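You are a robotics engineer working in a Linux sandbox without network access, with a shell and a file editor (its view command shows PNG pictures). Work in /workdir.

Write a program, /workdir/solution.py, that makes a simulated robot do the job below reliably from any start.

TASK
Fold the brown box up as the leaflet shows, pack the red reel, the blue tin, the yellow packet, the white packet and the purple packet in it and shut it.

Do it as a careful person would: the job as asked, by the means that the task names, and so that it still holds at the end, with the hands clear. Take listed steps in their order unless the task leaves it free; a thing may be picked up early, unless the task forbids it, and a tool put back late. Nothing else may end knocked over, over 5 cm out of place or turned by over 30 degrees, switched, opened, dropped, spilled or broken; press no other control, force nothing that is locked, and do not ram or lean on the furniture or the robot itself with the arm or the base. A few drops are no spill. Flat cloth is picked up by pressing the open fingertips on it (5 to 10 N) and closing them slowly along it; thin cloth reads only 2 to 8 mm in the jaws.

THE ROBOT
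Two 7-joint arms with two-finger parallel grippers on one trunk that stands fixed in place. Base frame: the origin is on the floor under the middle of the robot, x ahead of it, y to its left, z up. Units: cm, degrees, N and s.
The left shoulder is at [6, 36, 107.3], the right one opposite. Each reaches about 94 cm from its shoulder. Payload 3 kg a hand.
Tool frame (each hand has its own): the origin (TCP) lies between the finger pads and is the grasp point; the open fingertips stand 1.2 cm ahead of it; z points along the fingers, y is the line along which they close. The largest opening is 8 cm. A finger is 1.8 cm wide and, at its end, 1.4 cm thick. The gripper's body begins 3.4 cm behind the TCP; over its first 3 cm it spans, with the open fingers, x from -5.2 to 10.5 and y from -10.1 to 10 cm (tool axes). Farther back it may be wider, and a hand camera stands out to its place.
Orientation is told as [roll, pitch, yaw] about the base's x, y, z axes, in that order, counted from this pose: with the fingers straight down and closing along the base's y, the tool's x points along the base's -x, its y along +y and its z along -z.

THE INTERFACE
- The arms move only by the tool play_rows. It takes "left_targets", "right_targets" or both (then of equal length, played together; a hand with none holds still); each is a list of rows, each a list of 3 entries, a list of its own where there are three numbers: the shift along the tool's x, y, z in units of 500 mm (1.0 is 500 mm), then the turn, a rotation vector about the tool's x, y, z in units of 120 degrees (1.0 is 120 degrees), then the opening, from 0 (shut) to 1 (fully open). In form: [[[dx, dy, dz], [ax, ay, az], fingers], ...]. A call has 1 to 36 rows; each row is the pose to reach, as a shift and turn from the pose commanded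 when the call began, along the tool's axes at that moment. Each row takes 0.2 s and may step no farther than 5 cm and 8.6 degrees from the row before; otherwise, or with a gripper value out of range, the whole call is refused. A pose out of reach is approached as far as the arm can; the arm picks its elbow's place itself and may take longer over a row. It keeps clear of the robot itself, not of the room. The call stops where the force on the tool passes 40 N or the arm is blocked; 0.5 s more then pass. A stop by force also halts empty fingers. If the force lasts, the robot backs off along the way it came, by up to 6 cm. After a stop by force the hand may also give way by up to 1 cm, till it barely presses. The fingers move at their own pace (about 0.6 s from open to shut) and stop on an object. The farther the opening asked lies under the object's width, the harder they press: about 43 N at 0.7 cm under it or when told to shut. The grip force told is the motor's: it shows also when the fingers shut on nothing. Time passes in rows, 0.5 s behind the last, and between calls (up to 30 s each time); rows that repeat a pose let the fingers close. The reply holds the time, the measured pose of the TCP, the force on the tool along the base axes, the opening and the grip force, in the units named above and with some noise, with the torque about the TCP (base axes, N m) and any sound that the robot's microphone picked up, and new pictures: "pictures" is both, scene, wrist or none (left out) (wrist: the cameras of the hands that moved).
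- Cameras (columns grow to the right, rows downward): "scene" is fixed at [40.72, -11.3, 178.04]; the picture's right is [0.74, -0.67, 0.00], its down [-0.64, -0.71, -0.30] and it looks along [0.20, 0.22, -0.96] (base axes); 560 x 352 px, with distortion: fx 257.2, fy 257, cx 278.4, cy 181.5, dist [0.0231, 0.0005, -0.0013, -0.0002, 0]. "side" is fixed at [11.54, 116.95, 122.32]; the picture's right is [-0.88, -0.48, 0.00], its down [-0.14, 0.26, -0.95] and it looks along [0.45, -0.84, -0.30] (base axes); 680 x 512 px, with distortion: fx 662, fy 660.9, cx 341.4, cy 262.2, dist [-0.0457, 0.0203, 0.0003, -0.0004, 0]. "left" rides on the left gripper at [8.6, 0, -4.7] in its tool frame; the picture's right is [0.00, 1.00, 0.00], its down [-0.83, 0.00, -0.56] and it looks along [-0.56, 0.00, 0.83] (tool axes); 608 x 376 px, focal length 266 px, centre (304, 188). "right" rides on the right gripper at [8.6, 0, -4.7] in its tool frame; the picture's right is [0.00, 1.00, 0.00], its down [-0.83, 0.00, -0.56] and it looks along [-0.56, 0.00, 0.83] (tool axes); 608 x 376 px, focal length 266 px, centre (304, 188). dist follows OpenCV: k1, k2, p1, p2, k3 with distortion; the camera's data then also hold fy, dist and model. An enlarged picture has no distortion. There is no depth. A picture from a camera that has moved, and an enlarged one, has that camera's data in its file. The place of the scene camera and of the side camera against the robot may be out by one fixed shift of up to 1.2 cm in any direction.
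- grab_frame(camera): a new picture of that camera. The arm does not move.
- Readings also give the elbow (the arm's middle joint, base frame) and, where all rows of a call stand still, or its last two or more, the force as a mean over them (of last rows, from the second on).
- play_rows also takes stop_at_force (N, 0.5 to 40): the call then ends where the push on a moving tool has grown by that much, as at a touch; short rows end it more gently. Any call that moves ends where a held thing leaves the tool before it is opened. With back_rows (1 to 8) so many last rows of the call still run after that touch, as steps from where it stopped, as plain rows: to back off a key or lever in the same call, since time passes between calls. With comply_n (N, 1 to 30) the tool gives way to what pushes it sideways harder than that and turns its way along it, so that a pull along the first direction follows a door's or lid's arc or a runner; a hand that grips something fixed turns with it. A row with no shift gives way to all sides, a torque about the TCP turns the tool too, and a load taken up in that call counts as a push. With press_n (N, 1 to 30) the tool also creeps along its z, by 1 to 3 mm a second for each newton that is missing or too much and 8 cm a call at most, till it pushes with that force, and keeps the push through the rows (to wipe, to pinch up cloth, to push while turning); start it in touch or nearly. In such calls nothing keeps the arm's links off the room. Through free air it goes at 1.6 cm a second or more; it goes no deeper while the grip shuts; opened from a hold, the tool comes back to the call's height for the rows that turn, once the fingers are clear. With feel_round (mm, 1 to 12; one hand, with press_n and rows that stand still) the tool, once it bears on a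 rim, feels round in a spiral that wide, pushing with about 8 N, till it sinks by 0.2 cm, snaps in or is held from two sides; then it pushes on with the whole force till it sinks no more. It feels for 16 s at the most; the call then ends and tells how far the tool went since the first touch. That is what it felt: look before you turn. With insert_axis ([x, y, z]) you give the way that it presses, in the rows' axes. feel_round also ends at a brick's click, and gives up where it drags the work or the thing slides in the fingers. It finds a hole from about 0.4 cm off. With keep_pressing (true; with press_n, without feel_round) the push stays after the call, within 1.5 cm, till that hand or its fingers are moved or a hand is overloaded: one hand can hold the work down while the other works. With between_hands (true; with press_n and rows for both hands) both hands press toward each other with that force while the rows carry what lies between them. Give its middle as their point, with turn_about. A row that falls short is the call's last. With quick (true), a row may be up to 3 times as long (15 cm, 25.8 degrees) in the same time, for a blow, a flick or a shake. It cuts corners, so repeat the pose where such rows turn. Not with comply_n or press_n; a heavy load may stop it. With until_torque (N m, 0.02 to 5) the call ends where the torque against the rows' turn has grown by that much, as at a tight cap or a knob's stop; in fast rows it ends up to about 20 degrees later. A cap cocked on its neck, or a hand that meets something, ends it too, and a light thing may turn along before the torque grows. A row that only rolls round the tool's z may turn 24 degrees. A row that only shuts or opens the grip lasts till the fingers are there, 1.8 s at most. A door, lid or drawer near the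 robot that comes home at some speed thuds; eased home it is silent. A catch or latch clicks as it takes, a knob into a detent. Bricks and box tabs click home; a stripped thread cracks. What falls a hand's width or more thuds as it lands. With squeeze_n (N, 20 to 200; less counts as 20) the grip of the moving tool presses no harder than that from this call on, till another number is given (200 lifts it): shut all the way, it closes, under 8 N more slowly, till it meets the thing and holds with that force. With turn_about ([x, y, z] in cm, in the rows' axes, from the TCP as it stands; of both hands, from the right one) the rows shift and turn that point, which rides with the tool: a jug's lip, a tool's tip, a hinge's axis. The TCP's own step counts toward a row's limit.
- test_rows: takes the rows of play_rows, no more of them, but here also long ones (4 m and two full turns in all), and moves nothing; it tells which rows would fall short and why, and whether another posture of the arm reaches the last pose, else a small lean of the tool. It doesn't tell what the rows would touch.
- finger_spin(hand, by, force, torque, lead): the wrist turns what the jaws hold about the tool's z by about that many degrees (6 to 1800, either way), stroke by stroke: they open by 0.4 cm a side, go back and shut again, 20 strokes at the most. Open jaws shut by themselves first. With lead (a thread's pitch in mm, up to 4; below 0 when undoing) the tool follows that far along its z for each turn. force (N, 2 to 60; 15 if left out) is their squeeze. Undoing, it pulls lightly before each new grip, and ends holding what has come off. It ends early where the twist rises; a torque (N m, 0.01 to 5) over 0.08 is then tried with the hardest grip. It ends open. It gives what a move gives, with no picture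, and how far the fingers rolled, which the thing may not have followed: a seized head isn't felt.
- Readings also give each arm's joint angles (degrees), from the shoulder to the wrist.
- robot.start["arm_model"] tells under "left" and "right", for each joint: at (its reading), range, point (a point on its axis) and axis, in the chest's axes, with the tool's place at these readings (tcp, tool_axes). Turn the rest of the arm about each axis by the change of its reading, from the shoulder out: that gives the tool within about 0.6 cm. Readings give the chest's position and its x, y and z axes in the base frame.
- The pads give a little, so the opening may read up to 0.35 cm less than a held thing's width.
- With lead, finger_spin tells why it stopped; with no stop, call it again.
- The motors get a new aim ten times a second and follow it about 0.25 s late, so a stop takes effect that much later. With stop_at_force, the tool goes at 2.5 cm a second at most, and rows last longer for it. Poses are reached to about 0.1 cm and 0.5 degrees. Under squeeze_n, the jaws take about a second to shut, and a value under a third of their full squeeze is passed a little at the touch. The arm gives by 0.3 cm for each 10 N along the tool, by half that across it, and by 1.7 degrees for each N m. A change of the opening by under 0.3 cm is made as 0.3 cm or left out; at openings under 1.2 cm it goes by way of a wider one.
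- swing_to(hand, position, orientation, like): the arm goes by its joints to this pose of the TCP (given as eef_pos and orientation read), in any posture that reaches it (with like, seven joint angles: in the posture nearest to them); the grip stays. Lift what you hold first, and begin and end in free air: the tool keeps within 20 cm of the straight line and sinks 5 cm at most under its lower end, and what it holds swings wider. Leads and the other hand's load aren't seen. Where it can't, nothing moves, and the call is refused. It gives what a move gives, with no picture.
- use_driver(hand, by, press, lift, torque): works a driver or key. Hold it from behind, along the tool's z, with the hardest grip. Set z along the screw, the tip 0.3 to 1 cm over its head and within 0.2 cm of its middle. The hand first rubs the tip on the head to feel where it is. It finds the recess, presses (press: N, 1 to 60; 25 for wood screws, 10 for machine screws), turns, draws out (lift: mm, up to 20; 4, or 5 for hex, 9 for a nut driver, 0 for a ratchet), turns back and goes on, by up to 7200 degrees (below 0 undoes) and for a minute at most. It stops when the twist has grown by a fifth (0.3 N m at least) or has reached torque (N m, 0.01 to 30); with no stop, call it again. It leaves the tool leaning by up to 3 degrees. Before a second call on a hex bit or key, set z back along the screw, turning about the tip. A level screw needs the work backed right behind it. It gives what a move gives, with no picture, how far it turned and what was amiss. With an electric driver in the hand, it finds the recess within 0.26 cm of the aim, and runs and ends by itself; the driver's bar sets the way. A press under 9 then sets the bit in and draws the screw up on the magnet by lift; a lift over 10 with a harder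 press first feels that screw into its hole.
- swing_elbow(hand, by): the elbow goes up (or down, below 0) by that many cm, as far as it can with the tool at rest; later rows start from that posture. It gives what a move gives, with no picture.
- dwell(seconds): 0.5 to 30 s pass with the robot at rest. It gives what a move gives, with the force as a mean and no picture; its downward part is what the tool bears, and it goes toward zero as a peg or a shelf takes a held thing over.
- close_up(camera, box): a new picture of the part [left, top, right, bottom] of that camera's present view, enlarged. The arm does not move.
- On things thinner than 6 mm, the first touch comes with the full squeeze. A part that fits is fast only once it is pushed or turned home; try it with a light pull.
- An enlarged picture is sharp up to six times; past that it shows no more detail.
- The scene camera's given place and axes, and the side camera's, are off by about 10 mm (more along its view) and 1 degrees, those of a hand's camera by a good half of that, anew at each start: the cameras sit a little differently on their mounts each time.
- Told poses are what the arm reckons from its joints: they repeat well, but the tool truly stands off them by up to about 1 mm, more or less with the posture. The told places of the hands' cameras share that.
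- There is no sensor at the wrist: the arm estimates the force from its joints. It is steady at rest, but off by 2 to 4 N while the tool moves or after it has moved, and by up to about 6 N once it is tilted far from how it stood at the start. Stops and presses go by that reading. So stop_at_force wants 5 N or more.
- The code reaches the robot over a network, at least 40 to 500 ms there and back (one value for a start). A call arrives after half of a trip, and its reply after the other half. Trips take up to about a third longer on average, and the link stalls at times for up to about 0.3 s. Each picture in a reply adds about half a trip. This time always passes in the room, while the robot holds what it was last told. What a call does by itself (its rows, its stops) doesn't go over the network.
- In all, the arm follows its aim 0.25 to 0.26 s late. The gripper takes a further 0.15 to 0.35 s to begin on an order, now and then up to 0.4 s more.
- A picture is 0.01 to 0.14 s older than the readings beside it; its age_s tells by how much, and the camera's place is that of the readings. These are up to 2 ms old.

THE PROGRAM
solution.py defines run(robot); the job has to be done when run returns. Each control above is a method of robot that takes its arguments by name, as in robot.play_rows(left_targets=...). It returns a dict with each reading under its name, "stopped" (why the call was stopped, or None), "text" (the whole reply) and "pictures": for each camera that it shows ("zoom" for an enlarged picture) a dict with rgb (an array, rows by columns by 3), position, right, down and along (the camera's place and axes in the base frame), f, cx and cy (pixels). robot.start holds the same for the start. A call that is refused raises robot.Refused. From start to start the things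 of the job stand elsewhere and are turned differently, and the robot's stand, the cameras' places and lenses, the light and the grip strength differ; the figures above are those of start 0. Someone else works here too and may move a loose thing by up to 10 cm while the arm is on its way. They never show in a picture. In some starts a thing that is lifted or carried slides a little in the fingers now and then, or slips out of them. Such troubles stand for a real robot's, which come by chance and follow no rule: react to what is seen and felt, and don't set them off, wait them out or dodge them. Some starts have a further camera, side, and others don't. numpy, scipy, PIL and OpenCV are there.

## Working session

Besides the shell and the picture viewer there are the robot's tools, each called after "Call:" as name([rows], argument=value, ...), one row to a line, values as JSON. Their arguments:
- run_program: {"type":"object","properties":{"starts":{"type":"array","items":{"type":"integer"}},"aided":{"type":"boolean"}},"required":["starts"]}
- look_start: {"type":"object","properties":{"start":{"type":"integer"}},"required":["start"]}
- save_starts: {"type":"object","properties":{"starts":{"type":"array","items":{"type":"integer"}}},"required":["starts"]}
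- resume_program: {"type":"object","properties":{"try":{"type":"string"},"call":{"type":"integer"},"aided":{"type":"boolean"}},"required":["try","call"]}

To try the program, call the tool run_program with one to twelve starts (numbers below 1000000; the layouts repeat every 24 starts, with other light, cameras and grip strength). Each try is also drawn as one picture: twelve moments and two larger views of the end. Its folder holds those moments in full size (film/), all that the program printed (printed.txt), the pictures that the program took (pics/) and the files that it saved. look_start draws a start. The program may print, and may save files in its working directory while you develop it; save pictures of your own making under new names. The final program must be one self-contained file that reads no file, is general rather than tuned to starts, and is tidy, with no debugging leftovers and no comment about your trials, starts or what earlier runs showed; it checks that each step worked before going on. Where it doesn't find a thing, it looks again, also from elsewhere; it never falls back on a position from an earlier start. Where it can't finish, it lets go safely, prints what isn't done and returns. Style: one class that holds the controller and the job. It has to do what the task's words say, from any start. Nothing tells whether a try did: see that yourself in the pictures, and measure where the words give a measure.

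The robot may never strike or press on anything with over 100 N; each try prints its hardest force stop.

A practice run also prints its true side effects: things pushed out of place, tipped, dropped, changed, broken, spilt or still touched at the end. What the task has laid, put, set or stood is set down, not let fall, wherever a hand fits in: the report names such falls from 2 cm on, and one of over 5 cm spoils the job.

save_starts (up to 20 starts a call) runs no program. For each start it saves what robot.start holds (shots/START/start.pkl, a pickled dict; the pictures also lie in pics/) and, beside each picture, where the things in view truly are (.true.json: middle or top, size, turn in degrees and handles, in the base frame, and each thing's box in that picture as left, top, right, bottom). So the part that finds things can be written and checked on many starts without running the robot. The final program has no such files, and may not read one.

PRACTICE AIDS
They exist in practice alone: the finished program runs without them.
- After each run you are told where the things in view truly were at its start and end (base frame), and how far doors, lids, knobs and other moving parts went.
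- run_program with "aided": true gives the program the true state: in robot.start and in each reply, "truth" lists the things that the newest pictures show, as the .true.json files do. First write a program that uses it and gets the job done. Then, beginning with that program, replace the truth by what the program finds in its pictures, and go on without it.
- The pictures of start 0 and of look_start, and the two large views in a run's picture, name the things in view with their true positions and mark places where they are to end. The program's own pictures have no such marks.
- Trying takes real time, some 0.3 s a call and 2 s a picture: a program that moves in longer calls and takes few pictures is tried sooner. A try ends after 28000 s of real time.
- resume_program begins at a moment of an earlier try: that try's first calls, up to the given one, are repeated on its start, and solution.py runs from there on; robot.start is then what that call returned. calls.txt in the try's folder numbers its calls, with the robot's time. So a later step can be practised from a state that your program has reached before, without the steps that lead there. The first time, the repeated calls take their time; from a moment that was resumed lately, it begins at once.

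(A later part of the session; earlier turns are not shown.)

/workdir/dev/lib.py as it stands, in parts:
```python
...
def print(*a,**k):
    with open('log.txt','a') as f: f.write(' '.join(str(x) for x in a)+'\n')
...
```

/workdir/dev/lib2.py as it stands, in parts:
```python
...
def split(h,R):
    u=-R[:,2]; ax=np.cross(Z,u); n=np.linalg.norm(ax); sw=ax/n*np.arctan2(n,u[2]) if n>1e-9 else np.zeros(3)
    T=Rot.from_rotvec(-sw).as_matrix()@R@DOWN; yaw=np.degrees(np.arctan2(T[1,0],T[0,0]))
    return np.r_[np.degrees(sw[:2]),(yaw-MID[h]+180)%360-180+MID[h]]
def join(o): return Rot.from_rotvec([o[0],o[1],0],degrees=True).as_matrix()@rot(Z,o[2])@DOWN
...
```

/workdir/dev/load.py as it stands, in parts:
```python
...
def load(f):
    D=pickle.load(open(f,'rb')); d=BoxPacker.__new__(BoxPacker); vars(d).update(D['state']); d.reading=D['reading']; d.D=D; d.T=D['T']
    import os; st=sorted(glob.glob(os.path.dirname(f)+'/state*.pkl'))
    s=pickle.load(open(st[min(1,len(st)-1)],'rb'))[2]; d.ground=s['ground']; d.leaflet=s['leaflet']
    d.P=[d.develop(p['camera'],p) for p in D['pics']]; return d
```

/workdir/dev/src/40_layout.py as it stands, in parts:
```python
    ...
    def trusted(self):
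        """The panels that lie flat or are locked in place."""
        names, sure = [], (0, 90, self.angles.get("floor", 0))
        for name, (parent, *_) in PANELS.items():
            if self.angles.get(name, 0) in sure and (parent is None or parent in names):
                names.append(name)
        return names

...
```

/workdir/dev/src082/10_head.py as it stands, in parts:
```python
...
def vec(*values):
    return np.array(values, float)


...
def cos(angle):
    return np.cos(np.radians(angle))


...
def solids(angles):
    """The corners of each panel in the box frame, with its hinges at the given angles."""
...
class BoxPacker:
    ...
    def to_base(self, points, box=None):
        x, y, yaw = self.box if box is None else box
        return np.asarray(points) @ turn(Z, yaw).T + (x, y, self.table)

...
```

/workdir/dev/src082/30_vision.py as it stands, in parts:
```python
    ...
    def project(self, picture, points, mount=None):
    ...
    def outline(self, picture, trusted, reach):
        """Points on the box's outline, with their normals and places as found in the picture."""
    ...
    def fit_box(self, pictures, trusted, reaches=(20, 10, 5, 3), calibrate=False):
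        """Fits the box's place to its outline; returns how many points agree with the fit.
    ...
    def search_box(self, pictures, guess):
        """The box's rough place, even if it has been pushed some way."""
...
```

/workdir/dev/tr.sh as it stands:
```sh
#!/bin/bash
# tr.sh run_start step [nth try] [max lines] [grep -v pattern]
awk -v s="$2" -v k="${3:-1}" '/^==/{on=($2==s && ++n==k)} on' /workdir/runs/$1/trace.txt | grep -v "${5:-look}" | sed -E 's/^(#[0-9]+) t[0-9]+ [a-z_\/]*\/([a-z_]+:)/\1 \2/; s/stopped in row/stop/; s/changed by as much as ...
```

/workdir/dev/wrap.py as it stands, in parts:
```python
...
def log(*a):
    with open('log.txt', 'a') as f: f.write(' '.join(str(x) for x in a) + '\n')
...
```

```bash
cd /workdir; for s in 116 120 121; do echo "## $s"; sed -n '/== 12 /,/== 13/p' runs/083_start$s/log.txt | cut -c1-150 | grep -v WITHDRAW; done; cat dev/src/30_vision.py | sed -n '/def measure/,/^    def [a-z_]*(self/p'; cat dev/load.py; ls runs/083_start120/*.pkl | tr '\n' ' ' | sed 's/runs\/083_start120\///g'
```

```text
## 116
== 12 fold the flap (call 311, t 753)
  #326 t795 look [ 50.61   1.45 179.03] n(150, 36) other(33, 0) [50.6, 0.3, 79.4] 179.0 37 LiFl=0
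   measure flap 24 0.0
  #326 t795  [50.6, 0.3, 79.4] 179.0 37 
== 12 fold the flap (call 331, t 808)
  #336 t815 look [ 50.64   1.48 178.83] n(182, 36) other(34, 0) [50.6, 0.3, 79.4] 179.0 37 
   measure flap 20 0.0
  #351 t855 look [ 50.63   1.5  178.95] n(146, 36) other(31, 0) [50.6, 0.3, 79.4] 179.0 37 LiFl=74
   measure flap 84 74.3
== 13 stand the box on its floor (call 351, t 855)
## 120
== 12 fold the flap (call 326, t 899)
  #341 t945 look [ 50.58   3.81 179.71] n(172, 52) other(27, 0) [50.6, 0.2, 79.4] 179.0 37 LiFl=79
   measure flap 52 79.1
  #341 t945  [50.6, 0.2, 79.4] 179.0 37 
== 12 fold the flap (call 346, t 961)
  #351 t968 look [ 50.6    2.71 179.58] n(205, 40) other(37, 0) [50.6, 0.2, 79.4] 179.0 37 
   measure flap 68 79.1
  #366 t1011 look [ 50.62   3.51 179.62] n(166, 42) other(21, 0) [50.6, 0.2, 79.4] 179.0 37 LiFl=84
   measure flap 56 83.5
  #366 t1011  [50.6, 0.2, 79.4] 179.0 37 
== 12 fold the flap (call 371, t 1027)
  #376 t1034 look [ 50.61   3.   179.63] n(179, 40) other(27, 0) [50.6, 0.2, 79.4] 179.0 37 
   measure flap 64 83.5
  #391 t1076 look [ 50.63   3.36 179.56] n(169, 42) other(35, 0) [50.6, 0.3, 79.4] 179.0 37 LiFl=85
   measure flap 60 84.9
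  #391 t1076  [50.6, 0.3, 79.4] 179.0 37 
== 12 fold the flap (call 396, t 1092)
  #401 t1099 look [ 50.61   3.2  179.63] n(177, 42) other(27, 0) [50.6, 0.3, 79.4] 179.0 37 
   measure flap 60 84.9
  #416 t1142 look [ 50.65   3.3  179.5 ] n(172, 42) other(22, 0) [50.6, 0.3, 79.4] 179.0 37 LiFl=86
   measure flap 60 86.2
  #416 t1142  [50.6, 0.3, 79.4] 179.0 37 
== 12 fold the flap (call 421, t 1157)
  #426 t1164 look [ 50.61   2.43 179.53] n(174, 38) other(18, 0) [50.6, 0.3, 79.4] 179.0 37 
   measure flap 72 86.2
  #441 t1206 look [ 50.6    1.54 179.34] n(159, 36) other(19, 0) [50.6, 0.3, 79.4] 179.0 37 
   measure flap 92 86.2
== 13 stand the box on its floor (call 441, t 1206)
## 121
== 12 fold the flap (call 304, t 810)
  #319 t854 look [ 55.57   3.31 180.24] n(177, 46) other(57, 0) [55.7, 0.1, 79.4] 180.0 37 LiFl=79
   measure flap 60 78.6
  #319 t854  [55.7, 0.1, 79.4] 180.0 37 
== 12 fold the flap (call 324, t 869)
  #329 t876 look [ 55.69   2.44 179.79] n(211, 38) other(60, 0) [55.7, 0.1, 79.4] 180.0 37 
   measure flap 72 78.6
  #344 t917 look [ 55.56   3.13 180.46] n(185, 44) other(59, 0) [55.7, 0.1, 79.4] 180.0 37 LiFl=83
   measure flap 68 83.0
== 13 stand the box on its floor (call 344, t 917)
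    def measure(self, name, pictures, most):
        """The angle at which a panel agrees best with the card and the edges in the pictures."""
        _, hinge, out, outline = PANELS[name]
        free = (np.array(outline) - hinge) @ out[:2] > 0.5
        edges = np.flatnonzero(free | np.roll(free, -1))
        pictures = [picture for picture in pictures if picture["camera"] in HANDS]

        def score(angle):
            bodies = solids({**self.angles, name: angle})
            corners = bodies[name].reshape(2, -1, 3).mean(axis=0)
            area, contrast = 0, []
            for picture in pictures:
                mask = self.silhouette(picture, [self.to_base(c) for c in bodies.values()])
                area += np.nansum(mask * (picture["card"] - 0.5))
                for ends in zip(corners[edges], np.roll(corners, -1, axis=0)[edges]):
                    count = int(3 * np.linalg.norm(ends[1] - ends[0])) + 2
                    pixels = self.project(picture, self.to_base(np.linspace(*ends, count)))
                    normal = unit((pixels[-1] - pixels[0] + 1e-6)[::-1] * (1, -1))
                    rays = pixels[:, None] + np.arange(-2, 3)[:, None] * normal
                    slope = np.nan_to_num(self.sample(picture["slope"], rays)) @ normal
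                    contrast.extend(np.minimum(np.abs(slope).max(axis=1) / 0.03, 1))
            return area / 400 + np.mean(contrast)

        return max(range(0, most, 4), key=score)

    def search_box(self, pictures, guess):
import glob,pickle,numpy as np,sys
np.set_printoptions(suppress=True,linewidth=200,precision=2)
G={}; exec(''.join(open(f).read() for f in sorted(glob.glob('/workdir/dev/src/*.py'))),G); globals().update({k:v for k,v in G.items() if not k.startswith('__')})
def load(f):
    D=pickle.load(open(f,'rb')); d=BoxPacker.__new__(BoxPacker); vars(d).update(D['state']); d.reading=D['reading']; d.D=D; d.T=D['T']
    import os; st=sorted(glob.glob(os.path.dirname(f)+'/state*.pkl'))
    s=pickle.load(open(st[min(1,len(st)-1)],'rb'))[2]; d.ground=s['ground']; d.leaflet=s['leaflet']
    d.P=[d.develop(p['camera'],p) for p in D['pics']]; return d
snap001.pkl snap002.pkl snap003.pkl snap004.pkl snap005.pkl snap006.pkl snap007.pkl snap008.pkl snap009.pkl snap010.pkl snap011.pkl snap012.pkl snap013.pkl snap014.pkl snap015.pkl snap016.pkl snap017.pkl snap018.pkl snap019.pkl snap020.pkl snap021.pkl snap022.pkl snap023.pkl snap024.pkl snap025.pkl snap026.pkl snap027.pkl snap028.pkl snap029.pkl snap030.pkl snap031.pkl snap032.pkl snap033.pkl snap034.pkl snap035.pkl snap036.pkl snap037.pkl snap038.pkl snap039.pkl snap040.pkl snap041.pkl snap042.pkl snap043.pkl snap044.pkl snap045.pkl snap046.pkl snap047.pkl snap048.pkl snap049.pkl snap050.pkl snap051.pkl snap052.pkl snap053.pkl snap054.pkl snap055.pkl snap056.pkl state00.pkl state01.pkl state02.pkl state03.pkl state04.pkl state05.pkl state06.pkl state07.pkl state08.pkl state09.pkl state10.pkl state11.pkl state12.pkl state13.pkl state14.pkl state15.pkl state16.pkl state17.pkl state18.pkl state19.pkl state20.pkl state21.pkl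 
```

```bash
cd /workdir && W=200 dev/tr.sh 083_start125 13 1 14; W=200 dev/tr.sh 083_start126 13 1 14 | grep rock;  W=200 dev/tr.sh 083_start126 10 1 14 | grep rock; W=200 dev/tr.sh 083_start127 5 1 7
```

```text
== 13 stand the box on its floor
#317 park:727 L(3.4,-54.2,27.3) F-1,1,0 w7.8 e29 
#318 travel:326 R(0.1,4.5,25.3) F1,2,-5 w4.1 e44 
#319 travel:333 R(0.1,4.6,18.3) F2,0,-2 w4.1 e48 
#320 rock:871 R(0.1,0.1,14.8) F1,0,-1 w4.1 e50 
#321 rock:872 R(0.1,0.1,14.8) F1,0,-2 w0.0 e50 B50.6,0.4,79.3,179,37 
#322 rock:877 R(-0.4,-9.1,5.5) F0,0,4 w0.0 e5 B50.8,3.4,74.1,178,0 InWa=86 WaTo=94 ! stop 23 (right hand): passed its limit at 48 N 
#326 grip:1444 L(1.9,-55.9,27.3) F-2,1,0 w7.8 e29 
#327 lift:1445 L(1.9,-56.0,27.3) F-2,0,0 w7.8 e29 
#328 grip:1444 R(-0.4,-9.0,5.5) F0,1,0 w3.0 e5 B50.8,4.9,74.1,178,0 
#329 lift:1445 R(-0.3,-9.0,10.7) F0,0,-3 w3.0 e5 
#330 t885 park:727 L(2.1,-55.9,27.1) F-2,1,-1 w7.8 e29 R(2.0,60.0,27.2) F1,-2,-2 w7.7 e5 
#331 swing:387 R(2.1,60.0,27.1) F1,-1,-2 w7.7 e32 
#300 rock:871 R(0.2,-3.3,12.5) F0,0,0 w4.1 e33 
#301 rock:872 R(0.2,-3.3,12.5) F0,0,1 w1.0 e32 B50.7,0.3,79.5,180,38 InWa=92
#302 rock:877 R(0.2,-8.4,2.6) F1,2,0 w1.0 e6 B50.1,2.0,74.2,-180,0 
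#304 rock:879 R(0.2,-8.3,8.2) F2,3,-2 w4.0 e6 
#222 t601 rock:871 R(-0.0,-8.3,2.4) F2,2,0 w4.0 e32 
#223 t605 rock:872 R(-0.0,-8.3,2.5) F2,2,0 w0.9 e32 B51.2,1.8,74.2,180,0 
#224 t609 rock:877 R(-0.0,-2.3,13.2) F2,1,1 w1.0 e49 B50.2,-0.4,79.9,-180,42 
#226 t614 rock:879 R(-0.0,1.5,17.3) F0,0,0 w4.0 e52 
== 5 fold the near front ear
#161 t374 travel:326 L(15.1,-11.8,10.9) F0,2,0 w1.5 e25 R(0.1,7.0,10.7) F0,-1,1 w8.0 e39 
#162 t376 travel:333 L(15.0,-11.8,7.8) F-1,1,1 w1.5 e20 R(0.2,7.0,0.8) F-1,-1,2 w8.0 e41 
#163 t379 fold_ear:1122 R(0.1,7.1,0.4) F1,3,18 w8.0 e41 
#164 t380 fold_ear:1123 L(15.0,-11.7,3.3) F0,0,0 w1.5 e12 
#165 t383 fold_ear:1124 L(9.4,-9.6,3.7) F17,-29,10 w4.2 e23 B51.5,1.1,74.7,178,3 BaWa=4 FrWa=-14 InWa=3 rFrEa=43 rSi=106 WaTo=8
#166 t384 fold_ear:1126 L(9.1,-9.5,3.6) F-2,1,-1 w3.3 e23 B53.6,-1.0,74.4,171,2 BaWa=2 FrWa=-1 InWa=1 rFrEa=18 rSi=86 WaTo=0 ! stop 2 (left hand): passed its limit at 43 N 
```

```bash
cd /workdir && cat > /tmp/tilt.py <<'E'
import re,glob,sys,numpy as np
for d in sorted(glob.glob('runs/08[23]_start*')):
    step=None; out=[]
    for l in open(d+'/log.txt'):
        if l.startswith('=='): step=int(l.split()[1]); continue
        m=re.search(r'look \[\s*(\S+)\s+(\S+)\s+(\S+?)\s*\] n\((\d+), (\d+)\).*?\[(\S+), (\S+), (\S+)\] (\S+) (\d+)',l)
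        if m and 10<=step<=13 and int(m[10])>0:
            t=np.degrees(np.arcsin((float(m[8])-74.15)/8.65)); y=float(m[7])+8.65*(1-np.cos(np.radians(t)))
            out.append(f"{step}:{m[5]}/{m[10]} {float(m[2])-y:+.1f}")
    print(d[-3:],' | '.join(out[:9]))
E
python3 /tmp/tilt.py; for d in runs/08[0-3]_start*; do r=$(basename $d); echo "$r $(sed -n '/== 2 /,/== 5 /p' $d/log.txt | grep " look " | grep -o "FrWa=[-0-9]*\|rSi=[-0-9]*\|rFrEa=[-0-9]*" | tr '\n' ' ') | $(W=250 dev/tr.sh $r 5 1 12 | grep "fold_ear" | sed -n 3p | sed -E 's/.*fold_ear:[0-9]+ //')" | cut -c1-170; done
```

```text
112 10:40/39 +0.2 | 10:38/38 +0.2 | 10:38/38 +0.2 | 11:38/37 +0.2 | 12:44/37 +0.2 | 13:38/37 +0.2
113 10:40/38 +0.1 | 10:38/38 +0.0 | 10:38/38 +0.1 | 11:38/38 +0.1 | 12:38/38 +0.2 | 13:38/38 +0.2
114 10:38/38 +0.0 | 10:38/38 +0.1 | 10:38/38 +0.1 | 11:38/38 +0.1 | 12:38/37 +0.2 | 13:38/37 +0.2
115 10:40/39 +0.1 | 10:38/38 +0.1 | 10:38/38 +0.0 | 11:38/38 +0.2 | 12:38/38 +0.2 | 13:38/38 +0.2
116 10:38/38 -0.1 | 10:38/38 +0.0 | 10:38/37 +0.0 | 11:36/37 -0.6 | 12:36/37 -0.6 | 12:36/37 -0.6 | 12:36/37 -0.6 | 13:36/37 -0.6
117 10:40/39 +0.1 | 10:38/37 +0.2 | 10:38/37 +0.1 | 11:38/37 +0.2 | 12:38/37 +0.4 | 13:38/37 +0.4
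118 10:38/38 +0.2 | 10:36/37 +0.2 | 10:36/37 +0.2 | 11:38/37 +0.2 | 12:38/37 +0.6 | 13:38/37 +0.8
119 10:38/38 -0.0 | 10:38/38 -0.0 | 10:38/38 -0.1 | 11:38/38 -0.0 | 12:38/38 -0.1 | 13:38/38 -0.1
120 10:40/39 +0.1 | 10:38/38 +0.1 | 10:38/38 +0.1 | 11:38/38 +0.2 | 12:52/37 +1.8 | 12:40/37 +0.7 | 12:42/37 +1.5 | 12:40/37 +1.0 | 12:42/37 +1.3
121 10:38/39 +0.1 | 10:38/38 +0.2 | 10:38/38 +0.2 | 11:38/37 +0.1 | 12:46/37 +1.4 | 12:38/37 +0.6 | 12:44/37 +1.3 | 13:42/37 +0.8
122 10:38/39 +0.0 | 10:38/38 -0.0 | 10:38/38 +0.1 | 11:38/38 +0.1 | 12:38/38 +0.1 | 13:38/38 +0.1
123 10:38/38 +0.0 | 10:38/38 +0.2 | 10:38/38 +0.1 | 11:38/37 +0.1 | 12:38/37 +0.1 | 13:38/37 +0.1
124 10:38/38 -0.0 | 10:38/38 -0.1 | 10:38/38 +0.1 | 11:38/38 +0.0 | 12:38/37 +0.2 | 13:38/37 +0.2
125 10:38/38 +0.1 | 10:38/38 +0.2 | 10:38/38 +0.2 | 11:38/37 +0.2 | 12:38/37 +0.4 | 13:52/37 +1.7
126 10:40/39 +0.1 | 10:38/38 +0.0 | 10:38/38 -0.0 | 11:38/38 +0.0 | 12:38/37 +0.1 | 13:38/37 +0.1
127 10:38/38 -0.0 | 10:38/38 +0.0 | 10:38/38 +0.0 | 11:38/37 +0.1 | 12:38/37 +0.2 | 13:38/37 +0.3
080_start100 rSi=1 rFrEa=-1 rSi=78 rFrEa=-12 rSi=86  | L(9.2,-10.1,3.4) F0,1,1 w4.5 e18 B53.8,-0.9,74.4,169,2 BaWa=2 FrWa=-2 rFrEa=14 ! stop 12 (left hand): passed its li
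080_start101 rSi=1 rFrEa=-10 rSi=85  | L(9.1,-8.6,3.2) F-2,0,-2 w4.4 e21 B50.7,1.6,74.1,-180,0 rFrEa=100 rSi=83
080_start102 rSi=1 rFrEa=-11 rSi=86  | L(9.1,-8.5,3.3) F1,1,2 w4.5 e23 B50.8,2.0,74.1,179,0 rFrEa=102 rSi=83
080_start103 rSi=1 rFrEa=-10 rSi=85  | L(9.1,-8.6,3.3) F1,0,-1 w4.5 e24 B51.0,2.1,74.1,178,0 rFrEa=101 rSi=82
080_start104 rSi=1 rFrEa=-10 rSi=85  | L(9.1,-8.6,3.3) F1,-2,-2 w4.5 e22 B50.5,1.8,74.1,180,0 rFrEa=100 rSi=83
080_start105 rSi=1 rFrEa=-11 rSi=85  | L(9.2,-8.6,3.2) F0,-3,-1 w4.5 e30 B55.3,1.9,74.1,179,0 rFrEa=102 rSi=82
080_start106 rSi=1 rFrEa=-11 rSi=85  | L(9.2,-8.6,3.3) F0,-1,1 w4.5 e25 B51.0,2.1,74.1,178,0 rFrEa=103 rSi=82
080_start107 rSi=1 rFrEa=-11 rSi=85  | L(9.1,-8.6,3.3) F-1,-2,1 w4.5 e31 B50.8,1.8,74.1,179,0 rFrEa=99 rSi=83
080_start108 rSi=1 rSi=31 rFrEa=-7 rSi=84  | L(9.1,-8.6,3.3) F1,-1,-2 w4.5 e22 rFrEa=99 rSi=81
080_start109 rSi=1 rFrEa=-10 rSi=85  | L(9.2,-8.6,3.2) F3,-1,2 w4.5 e25 rFrEa=100 rSi=83
081_start110 rSi=1 rFrEa=-1 rSi=74 rFrEa=-11 rSi=86  | L(9.2,-8.5,3.3) F0,-2,0 w4.5 e29 B55.7,1.8,74.1,179,0 rFrEa=101 rSi=83
081_start111 rSi=1 rFrEa=-10 rSi=85  | L(10.8,-11.4,3.3) F-1,0,2 w4.5 e18 B50.8,1.6,74.1,178,0 rFrEa=45 rSi=89 ! stop 10 (right hand): passed its limit at 40 N 
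082_start112 rSi=1 rFrEa=-10 rSi=85  | L(9.2,-8.6,3.3) F-2,-2,-1 w4.5 e20 B50.3,1.6,74.1,179,0 rFrEa=101 rSi=82
082_start113 rSi=1 rFrEa=-11 rSi=85  | L(9.3,-8.6,3.3) F0,-1,-1 w4.5 e22 B50.1,1.5,74.1,179,0 rFrEa=101 rSi=82
082_start114 rSi=1 rFrEa=-11 rSi=85  | L(9.1,-8.5,3.4) F-1,-1,0 w4.5 e26 B51.0,2.1,74.1,179,0 rFrEa=102 rSi=82
082_start115 rSi=1 rFrEa=-11 rSi=85  | L(9.2,-9.7,3.5) F15,-34,7 w4.2 e30 B51.5,0.9,74.7,177,3 BaWa=4 FrWa=-14 InWa=3 rFrEa=28 rSi=119 WaTo=8
083_start116 rSi=1 rFrEa=-9 rSi=84  | L(9.1,-8.5,3.4) F1,-1,0 w4.5 e26 B51.0,1.9,74.1,178,0 rFrEa=102 rSi=82
083_start117 rSi=1 rFrEa=-10 rSi=85  | L(9.1,-8.5,3.3) F1,0,1 w4.5 e24 B50.9,2.1,74.1,178,0 rFrEa=102 rSi=82
083_start118 rSi=1 rFrEa=-10 rSi=85  | L(9.2,-8.6,3.3) F1,0,-1 w4.5 e32 B55.4,1.5,74.1,179,0 rFrEa=98 rSi=83
083_start119 rSi=1 rFrEa=-10 rSi=85  | L(9.2,-8.6,3.3) F1,-1,0 w4.5 e21 B50.2,1.8,74.1,179,0 rFrEa=101 rSi=82
083_start120 rSi=1 rSi=30 rFrEa=-11 rSi=85  | L(9.1,-8.6,3.3) F1,-2,1 w4.5 e20 B50.1,1.8,74.1,179,0 rFrEa=100 rSi=83
083_start121 rSi=1 rFrEa=-11 rSi=85  | L(9.2,-8.6,3.3) F-1,-1,-1 w4.5 e33 rFrEa=99 rSi=83
083_start122 rSi=1 rFrEa=-10 rSi=85  | L(9.1,-8.6,3.3) F-1,-3,2 w4.5 e31 rFrEa=101 rSi=82
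083_start123 rSi=1 rFrEa=-10 rSi=85  | L(9.1,-8.6,3.4) F0,-1,1 w4.5 e24 B50.8,2.1,74.1,178,0 rFrEa=102 rSi=82
083_start124 rSi=1 rFrEa=-10 rSi=85  | L(9.2,-8.6,3.3) F-2,-2,2 w4.5 e33 B51.0,2.2,74.1,178,0 rFrEa=101 rSi=82
083_start125 rSi=1 rFrEa=-11 rSi=85  | L(9.2,-8.5,3.3) F-1,-2,0 w4.5 e41 B50.2,1.4,74.1,179,0 rFrEa=102 rSi=82
083_start126 rSi=1 rFrEa=-11 rSi=85  | L(9.1,-8.4,3.3) F1,-1,1 w4.5 e22 B50.9,2.0,74.1,179,0 rFrEa=104 rSi=82
083_start127 rSi=1 rFrEa=-10 rSi=85  | L(9.4,-9.6,3.7) F17,-29,10 w4.2 e23 B51.5,1.1,74.7,178,3 BaWa=4 FrWa=-14 InWa=3 rFrEa=43 rSi=106 WaTo=8
```

```bash
cd /workdir && sed -n '/def silhouette/,/def measure/p' dev/src/30_vision.py; sed -n '/def search_box/,$p' dev/src/30_vision.py | head -30
```

```text
    def silhouette(self, picture, bodies):
        mask = np.zeros(picture["card"].shape, np.uint8)
        for corners in bodies:
            hull = cv2.convexHull(np.int32(np.clip(self.project(picture, corners), -3e3, 3e3) * 8))
            cv2.fillConvexPoly(mask, hull, 1, shift=3)
        return mask.astype(np.float32)

    # ---------------------------------------------------------------- finding the box

    def outline(self, picture, trusted, reach):
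        """Points on the box's outline, with their normals and places as found in the picture."""
        bodies = solids(self.angles)
        mask = self.silhouette(picture, [self.to_base(c) for c in bodies.values()])
        points, normals = [], []
        for name in trusted:
            pixels = self.project(picture, self.to_base(bodies[name]))
            hull = cv2.convexHull(pixels.astype(np.float32), returnPoints=False).ravel()
            for a, b in zip(hull, np.roll(hull, -1)):
                along = pixels[b] - pixels[a]
                count = int(min(np.linalg.norm(along), 400) / 4)
                normal = unit((along[1], -along[0])) if count else None
                for share in (np.arange(count) + 0.5) / max(count, 1):
                    points.append(bodies[name][a] + share * (bodies[name][b] - bodies[name][a]))
                    normals.append(normal)
        if not points:
            return np.zeros((0, 3)), np.zeros((0, 2)), np.zeros((0, 2))
        points, normals = np.array(points), np.array(normals)
        pixels = self.project(picture, self.to_base(points))
        steps = np.arange(-reach - 4, reach + 4.1, 0.5)
        rays = pixels[:, None] + steps[:, None] * normals[:, None]
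        free = self.sample(mask, rays[:, (steps >= 2) & (steps <= 6)]).max(axis=1) < 0.5
        slope = -np.gradient(ndimage.gaussian_filter1d(self.sample(picture["warmth"], rays), 1.5),
                             axis=1)
        card = self.sample(picture["card"], rays)
        fits = (card[:, :-16] + card[:, 2:-14] > 1) & (card[:, 14:-2] + card[:, 16:] < 1)
        score = np.nan_to_num(slope[:, 8:-8] * fits)
        best = score.argmax(axis=1) + 8
        rows = np.arange(len(points))
        before, peak, after = (slope[rows, best + k] for k in (-1, 0, 1))
        keep = free & (score.max(axis=1) > 1) & (peak >= before) & (peak > after)
        shift = 0.25 * (after - before)[keep] / (2 * peak - before - after)[keep]
        found = pixels[keep] + (steps[best[keep]] + shift)[:, None] * normals[keep]
        return points[keep], normals[keep], found

    def fit_box(self, pictures, trusted, reaches=(20, 10, 5, 3), calibrate=False):
        """Fits the box's place to its outline; returns how many points agree with the fit.

        To calibrate, the cameras' places on their mounts are fitted too.
        """
        cameras = sorted({p["camera"] for p in pictures}) if calibrate else []
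        spread = np.ravel([[1.0 if camera == "scene" else 0.5] * 6 for camera in cameras])

        def misses(values):
            mounts = {**self.mounts, **dict(zip(cameras, values[3:].reshape(-1, 6)))}
            out = [0.5 * values[3:] / spread]
            for picture, (points, normals, found) in zip(pictures, marks):
                pixels = self.project(picture, self.to_base(points, values[:3]),
                                      mounts[picture["camera"]])
                out.append(np.sum(normals * (pixels - found), axis=1))
            return np.concatenate(out)

        for reach in reaches:
            marks = [self.outline(picture, trusted, reach) for picture in pictures]
            if sum(len(mark[0]) for mark in marks) < 20:
                return 0
            start = np.concatenate([self.box, *(self.mounts[camera] for camera in cameras)])
            result = least_squares(misses, start, loss="cauchy", f_scale=reach / 5, max_nfev=25)
            self.box = result.x[:3]
            self.mounts.update(zip(cameras, result.x[3:].reshape(-1, 6)))
        return int(np.sum(np.abs(result.fun) < 1.0))

    def measure(self, name, pictures, most):
    def search_box(self, pictures, guess):
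        """The box's rough place, even if it has been pushed some way."""
        grid, margin, options = self.grid(cell=1), 14, []
        seen = [np.pad(np.nan_to_num(self.top_view(p, p["card"], grid, self.table) - 0.4), margin)
                for p in pictures]
        for twist in range(-40, 41, 4):
            box = guess + (0, 0, twist)
            bodies = [self.to_base(corners, box) for corners in solids(self.angles).values()]
            shapes = [self.top_view(p, self.silhouette(p, bodies), grid, self.table, 0)
                      for p in pictures]
            score = sum(cv2.matchTemplate(*pair, cv2.TM_CCORR) for pair in zip(seen, shapes))
            shift = np.subtract(np.unravel_index(score.argmax(), score.shape), margin)
            options.append((score.max(), box + (*shift, 0)))
        return max(options, key=lambda option: option[0])[1]

    def spot_blank(self, picture):
        """Finds the flat blank, and by its size the table's height, without any first guess."""
        cell, plane = 0.5, self.reading["chest position"][2] - 30
        grid, depth = self.grid(10, 130, -80, 80, cell), picture["position"][2] - plane
        seen = ndimage.binary_opening(self.top_view(picture, picture["card"], grid, plane, 0) > 0.5)
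        blob = ndimage.binary_fill_holes(largest(ndimage.binary_closing(seen)))
        if not blob.any():
            return False
        model_grid = self.grid(-16, 16, -21, 36, cell)
        model = np.zeros(model_grid.shape[:2], np.uint8)
        for *_, outline in PANELS.values():
            cv2.fillConvexPoly(model, np.int32((outline - model_grid[0, 0])[:, ::-1] / cell * 8),
                               1, shift=3)
        shape = model_grid[ndimage.binary_erosion(model) > 0]
        scale = np.sqrt((len(shape) + model.sum()) / 2 / blob.sum())
```

```bash
cd /workdir; sed -n 1,60p dev/src/30_vision.py; cat > /tmp/v.py <<'E'
import sys; sys.path.insert(0,'/workdir/dev')
from load import *
for f in sorted(glob.glob('/workdir/runs/083_start116/snap*.pkl')):
    D=pickle.load(open(f,'rb')); a=D['state']['angles']
    if 'floor' in a: print(f[-7:], [p['camera'] for p in D['pics']], a.get('floor'), [k for k in a if 'wing' in k or k=='flap'], D['state']['box'])
print(D.keys(), str(D['T'])[:400])
E
python3 /tmp/v.py | head -14
```

```text
    # ---------------------------------------------------------------- pictures

    def develop(self, camera, picture):
        """Adds to a picture its colours relative to the table's."""
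        rgb = cv2.GaussianBlur(picture["rgb"].astype(np.float32), (0, 0), 0.7)
        log = np.log(rgb + 6)
        chroma = log[..., [0, 2]] - log[..., [1]]
        sample = chroma[::3, ::3][log[::3, ::3, 1] > 3.8]
        tint = self.tints[camera]
        for radius in (0.13, 0.1, 0.07, 0.05):
            near = sample[np.linalg.norm(sample - tint, axis=1) < radius]
            if len(near) > 0.02 * len(sample):
                tint = np.median(near, axis=0)
        self.tints[camera] = tint
        chroma = (chroma - tint).astype(np.float32)
        warmth = rgb[..., 0] - np.exp(tint[0] - tint[1] + 0.05) * rgb[..., 2]
        card = (np.linalg.norm(chroma - CARD, axis=2) < 0.14) & (log[..., 1] > 3.0)
        colours = [thing[0] for thing in ITEMS.values()] + list(np.outer((0, 0.5, 1), CARD))
        kind = np.argmin([np.sum((chroma - colour) ** 2, axis=2) for colour in colours], axis=0)
        shade = np.log(cv2.GaussianBlur(rgb.mean(axis=2), (0, 0), 1) + 10)
        picture = dict(picture, camera=camera, chroma=chroma, kind=kind,
                       slope=np.dstack(np.gradient(shade)[::-1]),
                       warmth=warmth.astype(np.float32), card=card.astype(np.float32),
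                       axes=np.column_stack([picture[k] for k in ("right", "down", "along")]))
        picture["hidden"] = self.silhouette(picture, self.fingers(camera)) > 0
        picture["card"][picture["hidden"]] = np.nan
        return picture

    def fingers(self, camera):
        """The corners of the fingers that a camera has before it."""
        if camera not in HANDS:
            return []
        (position, axes), half = self.measured(camera), self.reading[f"{camera}_width"] / 2
        finger = np.array([(x, half + y, z) for x in (-1.3, 1.3)
                           for y, z in ((-0.4, 1.6), (1.7, 1.6), (3, -0.6), (3, -3), (-0.4, -3))])
        return [finger * (1, side, 1) @ axes.T + position for side in (1, -1)]

    def snap(self, *cameras):
        return [self.develop(camera, self.call("grab_frame", camera=camera)["pictures"][camera])
                for camera in cameras]

    def project(self, picture, points, mount=None):
        mount = self.mounts[picture["camera"]] if mount is None else mount
        tilt = Rotation.from_rotvec(mount[3:], degrees=True).as_matrix()
        local = ((points - picture["position"]) @ picture["axes"] - mount[:3]) @ tilt
        depth = np.maximum(local[..., 2], 1.0)
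        x, y = local[..., 0] / depth, local[..., 1] / depth
        if picture.get("dist") is not None:
            k1, k2, p1, p2, k3 = picture["dist"]
            r = x * x + y * y
            gain = 1 + k1 * r + k2 * r ** 2 + k3 * r ** 3
            x, y = (x * gain + 2 * p1 * x * y + p2 * (r + 2 * x * x),
                    y * gain + p1 * (r + 2 * y * y) + 2 * p2 * x * y)
        return np.stack([picture["cx"] + picture["f"] * x,
                         picture["cy"] + picture.get("fy", picture["f"]) * y], axis=-1)

    @staticmethod
    def sample(image, pixels, outside=np.nan):
        return cv2.remap(image, pixels.astype(np.float32), None, cv2.INTER_LINEAR,
022.pkl ['scene', 'left', 'right'] 0 [] [ 50.67   2.08 179.19]
023.pkl ['scene', 'left', 'right'] 0 [] [ 50.12   2.   180.  ]
024.pkl ['scene', 'left', 'right'] 38 ['far wing'] [ 50.2    1.8  179.86]
025.pkl ['scene', 'left', 'right'] 38 ['far wing'] [ 50.56   2.1  179.16]
026.pkl ['scene', 'left', 'right'] 38 ['far wing', 'near wing'] [ 50.57   2.1  179.08]
027.pkl ['scene', 'left', 'right'] 36 ['far wing', 'near wing', 'flap'] [ 50.62   1.46 178.8 ]
028.pkl ['scene', 'left', 'right'] 36 ['far wing', 'near wing'] [ 50.61   1.45 179.03]
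029.pkl ['scene', 'left', 'right'] 36 ['far wing', 'near wing', 'flap'] [ 50.64   1.48 178.83]
030.pkl ['scene', 'left', 'right'] 36 ['far wing', 'near wing', 'flap'] [ 50.63   1.5  178.95]
031.pkl ['scene', 'left', 'right'] 36 ['far wing', 'near wing', 'flap'] [ 50.12   2.   180.  ]
dict_keys(['pics', 'reading', 'T', 'where', 'step', 'state']) {'brown box': {'name': 'brown box', 'centre': [57.5, 1.8, 74.1], 'size': [20.3, 17.3, 0.3], 'yaw': 179.0, 'tilt': 0, 'foot_top_z': [74.0, 74.3]}, 'red reel': {'name': 'red reel', 'centre': [61.7, -2.8, 75.2], 'size': [5.2, 5.2, 1.9], 'yaw': 76.0, 'tilt': 0, 'foot_top_z': [74.3, 76.2]}, 'brown box inside': {'name': 'brown box inside', 'top': [57.5, 1.6, 74.3], 'size': [17.6, 13.6], 'yaw': 179.0}, '
```

```bash
cd /workdir && cat > /tmp/v.py <<'E'
import sys; sys.path.insert(0,'/workdir/dev')
from load import *
rows=[]
for f,box in (('083_start116/snap026',(50.6,2.07,179)),('083_start120/snap031',(50.6,2.0,179.4))):
    d=load('/workdir/runs/'+f+'.pkl'); d.angles={**d.angles,'floor':37.5,'back':37.5}; d.box=vec(*box); print(f,list(d.angles)[-3:])
    ims=[]
    for p in d.P[1:]:
        im=np.ascontiguousarray(p['rgb'][...,::-1]).copy()
        for n,c in solids(d.angles).items():
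            cv2.polylines(im,[np.int32(d.project(p,d.to_base(c[len(c)//2:])))],True,(255,200,0),1)
        pts,nor,found=d.outline(p,d.trusted(),5)
        for q in found: cv2.circle(im,tuple(np.int32(q)),1,(0,0,255),-1)
        ims.append(im)
    rows.append(np.hstack(ims))
w=max(r.shape[1] for r in rows)
cv2.imwrite('/tmp/v1.png',np.vstack([np.pad(r,((0,0),(0,w-r.shape[1]),(0,0))) for r in rows]))
E
python3 /tmp/v.py
```

```text
083_start116/snap026 ['floor', 'far wing', 'near wing']
083_start120/snap031 ['far wing', 'near wing', 'flap']
```

View /tmp/v1.png

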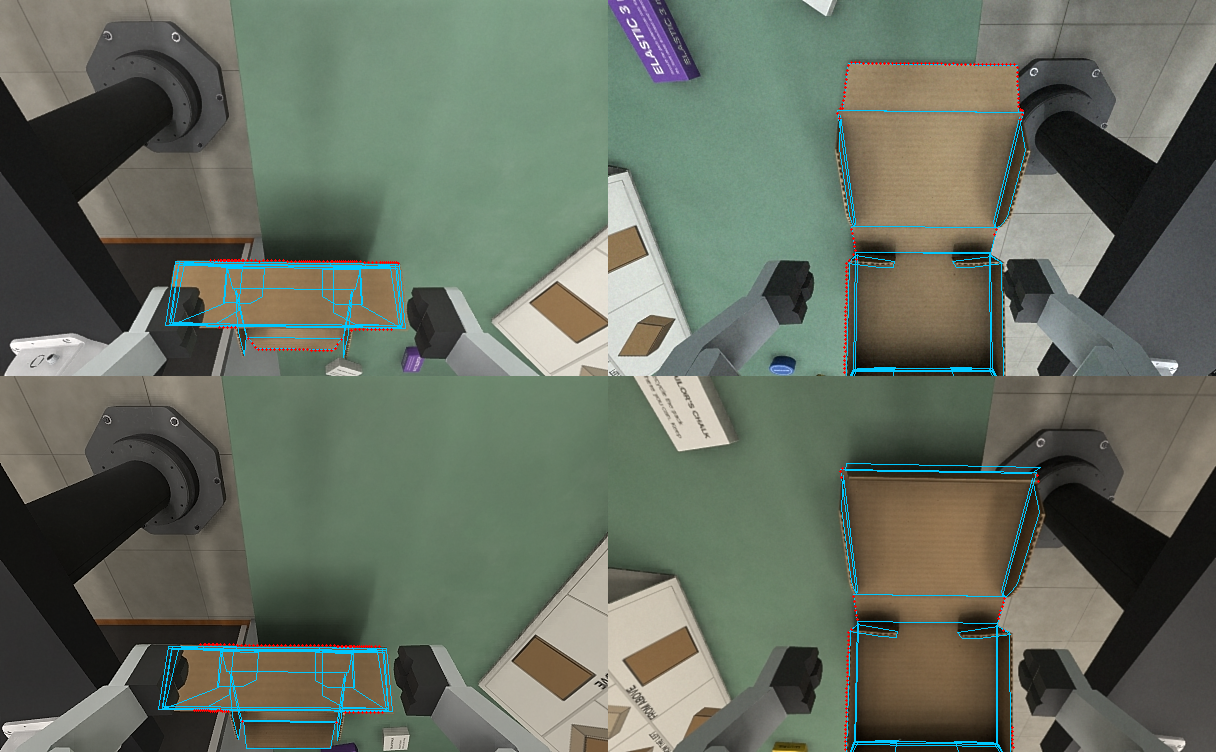

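```bash
cd /workdir && nproc && cat > /tmp/t2.py <<'E'
import sys,re,time,os; os.environ['OMP_NUM_THREADS']='1'; sys.path.insert(0,'/workdir/dev')
from load import *
from multiprocessing import Pool
cv2.setNumThreads(1)
STEP=float(sys.argv[1])
def one(r):
    truths=[]; step=None
    for l in open(r+'/log.txt'):
        if l.startswith('=='): step=int(l.split()[1]); continue
        m=re.search(r' look \[.*?\] n.*?\[(\S+), (\S+), (\S+)\] (\S+) (\d+)',l)
        if m and 9<=step<=13:
            t=np.degrees(np.arcsin(max(float(m[3])-74.15,0)/8.65)); truths.append((step,float(m[1]),float(m[2])+8.65*(1-cos(t)),int(m[5])))
    fs=[]
    for f in sorted(glob.glob(r+'/snap*.pkl')):
        D=pickle.load(open(f,'rb'))
        if 'floor' in D['state']['angles'] and len(D['pics'])==3: fs.append(f)
    out=[]; back=None; t0=time.time()
    for f,T in list(zip(fs,truths[-len(fs):]))[:8]:
        d=load(f)
        if back: d.angles['back']=back
        tilts=[d.angles['back']] if 'flap' in d.angles else np.arange(32,46,STEP)
        st=[{**d.angles,'floor':0}]+[{**d.angles,'floor':t,'back':t} for t in tilts]
        fits=[]; g=d.box
        for rough in (g,d.search_box(d.P,g)):
            for d.angles in st:
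                d.box=rough; fits.append((d.fit_box(d.P,d.trusted()),d.box,d.angles))
        n,b,a=max(fits,key=lambda f:f[0]); back=a['back']
        out.append(f"{T[0]}:{a['floor']:.1f}/{T[3]} {b[1]-T[2]:+.1f}")
    return r[-3:]+' '+' | '.join(out)+f' {time.time()-t0:.0f}s'
with Pool(4) as p:
    for s in p.map(one,sorted(glob.glob('/workdir/runs/08[23]_start*'))): print(s)
E
timeout 560 python3 /tmp/t2.py 0.5
```

```text
2
112 9:0.0/0 -0.0 | 10:39.0/39 +0.2 | 10:38.0/38 +0.2 | 10:38.0/38 +0.2 | 11:37.5/37 +0.1 | 12:37.5/37 +0.0 | 13:37.5/37 +0.0 | 13:0.0/0 -0.0 75s
113 9:0.0/0 -0.0 | 10:38.5/38 +0.1 | 10:38.0/38 +0.0 | 10:38.0/38 +0.1 | 11:37.5/38 +0.1 | 12:37.5/38 -0.0 | 13:37.5/38 -0.0 | 13:0.0/0 -0.0 72s
114 9:0.0/0 -0.1 | 10:38.5/38 +0.0 | 10:38.0/38 +0.1 | 10:38.0/38 +0.1 | 11:37.5/38 +0.0 | 12:37.5/37 +0.1 | 13:37.5/37 +0.0 | 13:0.0/0 -0.1 76s
115 9:0.0/0 -0.0 | 10:38.5/39 +0.1 | 10:38.0/38 +0.1 | 10:38.0/38 +0.0 | 11:38.0/38 +0.2 | 12:38.0/38 +0.2 | 13:38.0/38 +0.2 | 13:0.0/0 +0.1 75s
116 9:0.0/0 -0.0 | 10:38.5/38 -0.0 | 10:37.5/38 -0.0 | 10:37.5/37 -0.0 | 11:37.5/37 +0.0 | 12:37.5/37 +0.1 | 12:37.0/37 -0.0 | 12:37.0/37 -0.1 91s
117 9:0.0/0 +0.1 | 10:38.5/39 +0.1 | 10:37.5/37 +0.1 | 10:37.5/37 +0.1 | 11:37.5/37 +0.1 | 12:37.5/37 +0.3 | 13:37.5/37 +0.3 | 13:0.0/0 +0.1 81s
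118 9:0.0/0 +0.1 | 10:38.5/38 +0.2 | 10:37.5/37 +0.2 | 10:37.0/37 +0.1 | 11:37.0/37 +0.2 | 12:37.0/37 +0.1 | 13:37.0/37 +0.3 | 13:0.0/0 +0.1 76s
119 9:0.0/0 -0.0 | 10:38.5/38 +0.0 | 10:38.0/38 -0.0 | 10:38.0/38 -0.1 | 11:38.0/38 -0.0 | 12:38.0/38 -0.1 | 13:38.0/38 -0.1 | 13:0.0/0 -0.1 77s
120 9:0.0/0 +0.1 | 10:39.0/39 +0.1 | 10:38.0/38 +0.1 | 10:38.0/38 +0.1 | 11:37.5/38 +0.2 | 12:37.5/37 +0.1 | 12:39.0/37 +0.8 | 12:39.0/37 +0.8 89s
121 9:0.0/0 +0.0 | 10:38.5/39 +0.1 | 10:37.5/38 +0.2 | 10:37.5/38 +0.1 | 11:37.5/37 +0.1 | 12:37.5/37 +0.2 | 12:37.0/37 -0.0 | 12:37.0/37 -0.0 88s
122 9:0.0/0 -0.0 | 10:38.5/39 +0.0 | 10:38.0/38 -0.0 | 10:38.0/38 +0.1 | 11:38.0/38 +0.1 | 12:38.0/38 +0.1 | 13:38.0/38 +0.1 | 13:0.0/0 +0.0 80s
123 9:0.0/0 -0.0 | 10:38.5/38 +0.1 | 10:37.5/38 +0.1 | 10:37.5/38 +0.0 | 11:37.5/37 +0.1 | 12:37.5/37 -0.0 | 13:37.5/37 -0.0 | 13:0.0/0 +0.0 79s
124 9:0.0/0 +0.0 | 10:38.5/38 +0.0 | 10:38.0/38 -0.1 | 10:37.5/38 +0.0 | 11:37.5/38 -0.0 | 12:37.5/37 -0.0 | 13:37.5/37 +0.0 | 13:0.0/0 -0.0 75s
125 9:0.0/0 +0.2 | 10:38.5/38 +0.1 | 10:37.5/38 +0.2 | 10:37.5/38 +0.2 | 11:37.5/37 +0.2 | 12:37.5/37 +0.2 | 13:37.5/37 +0.2 | 13:0.0/0 +0.1 71s
126 9:0.0/0 -0.1 | 10:38.5/39 +0.0 | 10:38.0/38 +0.0 | 10:37.5/38 -0.1 | 11:37.5/38 -0.1 | 12:37.5/37 -0.1 | 13:37.5/37 -0.1 | 13:0.0/0 -0.1 73s
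127 9:0.0/0 +0.0 | 10:38.5/38 +0.0 | 10:37.5/38 +0.0 | 10:37.5/38 -0.0 | 11:37.5/37 +0.0 | 12:37.5/37 +0.0 | 13:37.5/37 +0.0 | 13:0.0/0 +0.0 72s
```

```bash
cd /workdir && cat dev/sub.py; for r in 083_start116 083_start121 082_start115; do echo "## $r"; W=190 dev/tr.sh $r 8 1 80 | grep "latch_front\|grip:" | sed -E 's/ e[0-9]+ //; s/B[0-9.,-]+ //' | head -16; done;  sed -n '/def latch_front/,/tabs don/p' solution.py | grep -n "" | head -3; grep -n "def latch_front" solution.py
```

```text
import glob
def sub(old,new,count=1):
    hits=[f for f in sorted(glob.glob('/workdir/dev/src/*.py')) if old in open(f).read()]
    assert len(hits)==1 and (count==0 or open(hits[0]).read().count(old)==count),(old[:60],hits)
    s=open(hits[0]).read(); open(hits[0],'w').write(s.replace(old,new))
def cut(start,end,new):
    """replace from `start` up to (not including) `end`"""
    hits=[f for f in sorted(glob.glob('/workdir/dev/src/*.py')) if start in open(f).read()]
    assert len(hits)==1,(start,hits)
    s=open(hits[0]).read(); i=s.index(start); j=s.index(end,i+1) if end else len(s); open(hits[0],'w').write(s[:i]+new+s[j:])
## 083_start116
#201 t455 latch_front:1193 L(3.1,-7.8,2.0) F1,0,12 w2.2InWa=63
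#202 t457 latch_front:1194 L(3.2,-7.7,1.7) F-1,2,2 w2.9InWa=59
#203 t461 latch_front:1195 L(3.2,-7.7,0.9) F4,-1,19 w2.9InWa=62
#204 t463 latch_front:1196 L(3.1,-7.5,0.9) F8,-4,28 w2.9FrWa=90 InWa=60 rFrEa=92
#206 t470 latch_front:1198 L(3.2,-7.5,1.6) F0,-1,1 w2.9FrWa=89 InWa=64 rFrEa=90 WaTo=91
#207 t474 latch_front:1200 L(3.1,-8.2,1.6) F0,3,4 w2.1InWa=76 WaTo=87
#208 t476 latch_front:1201 L(3.1,-8.2,1.5) F8,-1,29 w2.0InWa=79 WaTo=86
#209 grip:1203 L(3.1,-8.0,1.6) F0,2,1 w3.0WaTo=81
#210 t480 latch_front:1204 L(3.1,-8.3,1.0) F1,1,1 w3.0InWa=77 WaTo=87 ! stop 3 (left hand): passed its limit at 60 N 
#214 t483 latch_front:1205 L(3.0,-8.2,1.0) F6,-6,26 w3.0InWa=74 WaTo=89
#215 t487 latch_front:1206 L(3.2,-8.3,1.6) F1,2,1 w3.0WaTo=86
#216 t490 latch_front:1200 L(3.2,-8.3,1.5) F3,1,4 w1.6InWa=95 rSi=88 WaTo=75
#217 t493 latch_front:1201 L(3.2,-8.3,1.3) F7,-2,26 w1.6FrWa=90 InWa=98 WaTo=72
#218 grip:1203 L(3.3,-8.4,1.3) F2,1,0 w3.0InWa=109 WaTo=70
#219 t499 latch_front:1204 L(3.2,-8.3,1.6) F1,0,1 w3.0
#220 t503 latch_front:1205 L(3.1,-8.1,1.1) F8,-6,32 w3.0
## 083_start121
#196 t493 latch_front:1193 L(3.1,-7.7,2.2) F0,2,17 w2.2InWa=59
#197 t495 latch_front:1194 L(3.2,-7.6,1.7) F0,2,4 w2.9InWa=58
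#198 t500 latch_front:1195 L(3.2,-7.6,0.9) F4,-1,19 w2.9InWa=62
#199 t502 latch_front:1196 L(3.2,-7.6,0.9) F9,-8,28 w2.9
#201 t510 latch_front:1198 L(3.3,-7.5,1.5) F0,1,0 w2.8FrWa=89 InWa=60
#202 t513 latch_front:1200 L(3.2,-8.0,1.5) F-1,6,4 w2.1InWa=78 WaTo=86
#203 t516 latch_front:1201 L(3.1,-8.1,1.5) F6,0,28 w1.9InWa=83 WaTo=83
#204 grip:1203 L(3.1,-8.1,1.5) F0,2,2 w3.0InWa=82 rSi=88 WaTo=79
#205 t520 latch_front:1204 L(3.1,-8.3,1.0) F-1,1,1 w3.0InWa=77 WaTo=86 ! stop 2 (left hand): passed its limit at 51 N 
#209 t524 latch_front:1205 L(3.1,-8.2,1.0) F6,-5,28 w3.0InWa=74 WaTo=89
#210 t528 latch_front:1206 L(3.2,-8.3,1.5) F-1,1,0 w3.0WaTo=88
#211 t531 latch_front:1200 L(3.2,-8.3,1.5) F0,1,3 w1.6InWa=94 WaTo=76
#212 t534 latch_front:1201 L(3.2,-8.3,1.5) F5,-6,30 w1.6FrWa=90 InWa=98 rFrEa=91 WaTo=72
#213 grip:1203 L(3.2,-8.2,1.5) F-2,1,2 w3.0FrWa=88 InWa=88 rFrEa=89
#214 t540 latch_front:1204 L(3.2,-8.3,1.6) F-2,1,0 w3.0InWa=78 WaTo=83
#215 t544 latch_front:1205 L(3.1,-8.2,1.0) F6,-4,28 w3.0InWa=74 WaTo=89
## 082_start115
#216 t510 latch_front:1193 L(3.0,-7.8,2.4) F0,-1,4 w2.0InWa=66 WaTo=94 ! stop 12 (left hand): the held thing left the tool
#217 t512 latch_front:1193 L(3.0,-7.7,2.1) F1,-3,14 w2.2InWa=62 WaTo=96
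#218 t514 latch_front:1194 L(3.2,-7.6,1.7) F-2,1,2 w2.9InWa=60
#219 t518 latch_front:1195 L(3.1,-7.7,0.9) F4,-1,21 w2.9InWa=63
#220 t520 latch_front:1196 L(3.1,-7.5,0.9) F8,-5,29 w2.9FrWa=90 InWa=62 rFrEa=91
#222 t528 latch_front:1198 L(3.2,-7.5,1.6) F1,-2,0 w2.7FrWa=89
#223 t531 latch_front:1200 L(3.2,-8.1,1.6) F0,4,5 w2.2InWa=71 rFrEa=90 WaTo=91
#224 t534 latch_front:1201 L(3.1,-8.1,1.4) F8,0,28 w2.2
#225 grip:1203 L(3.0,-8.0,1.4) F0,2,2 w3.0InWa=74 WaTo=85
#226 t538 latch_front:1204 L(3.1,-8.1,1.1) F-1,2,1 w3.0InWa=73 WaTo=89 ! stop 2 (left hand): passed its limit at 46 N 
#230 t542 latch_front:1205 L(3.0,-8.1,1.0) F4,-1,26 w3.0InWa=70 WaTo=92
#231 t545 latch_front:1206 L(3.2,-8.3,1.6) F-1,2,1 w3.0
#232 t548 latch_front:1200 L(3.2,-8.3,1.5) F-1,3,4 w2.0InWa=84 WaTo=83
#233 t551 latch_front:1201 L(3.1,-8.2,1.2) F4,-2,26 w2.0InWa=86 WaTo=81
#234 grip:1203 L(3.0,-8.1,1.2) F-2,2,0 w3.0InWa=84 rSi=88 WaTo=77
#235 t557 latch_front:1204 L(3.2,-8.3,1.5) F2,2,1 w3.0InWa=74 WaTo=87
1:    def latch_front(self):
2:        """Squares the rim with the palm, then pinches and presses till the tabs click home."""
3:        def astride(y, height, opening, hold=3, step=0.15, **options):
1186:    def latch_front(self):
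```

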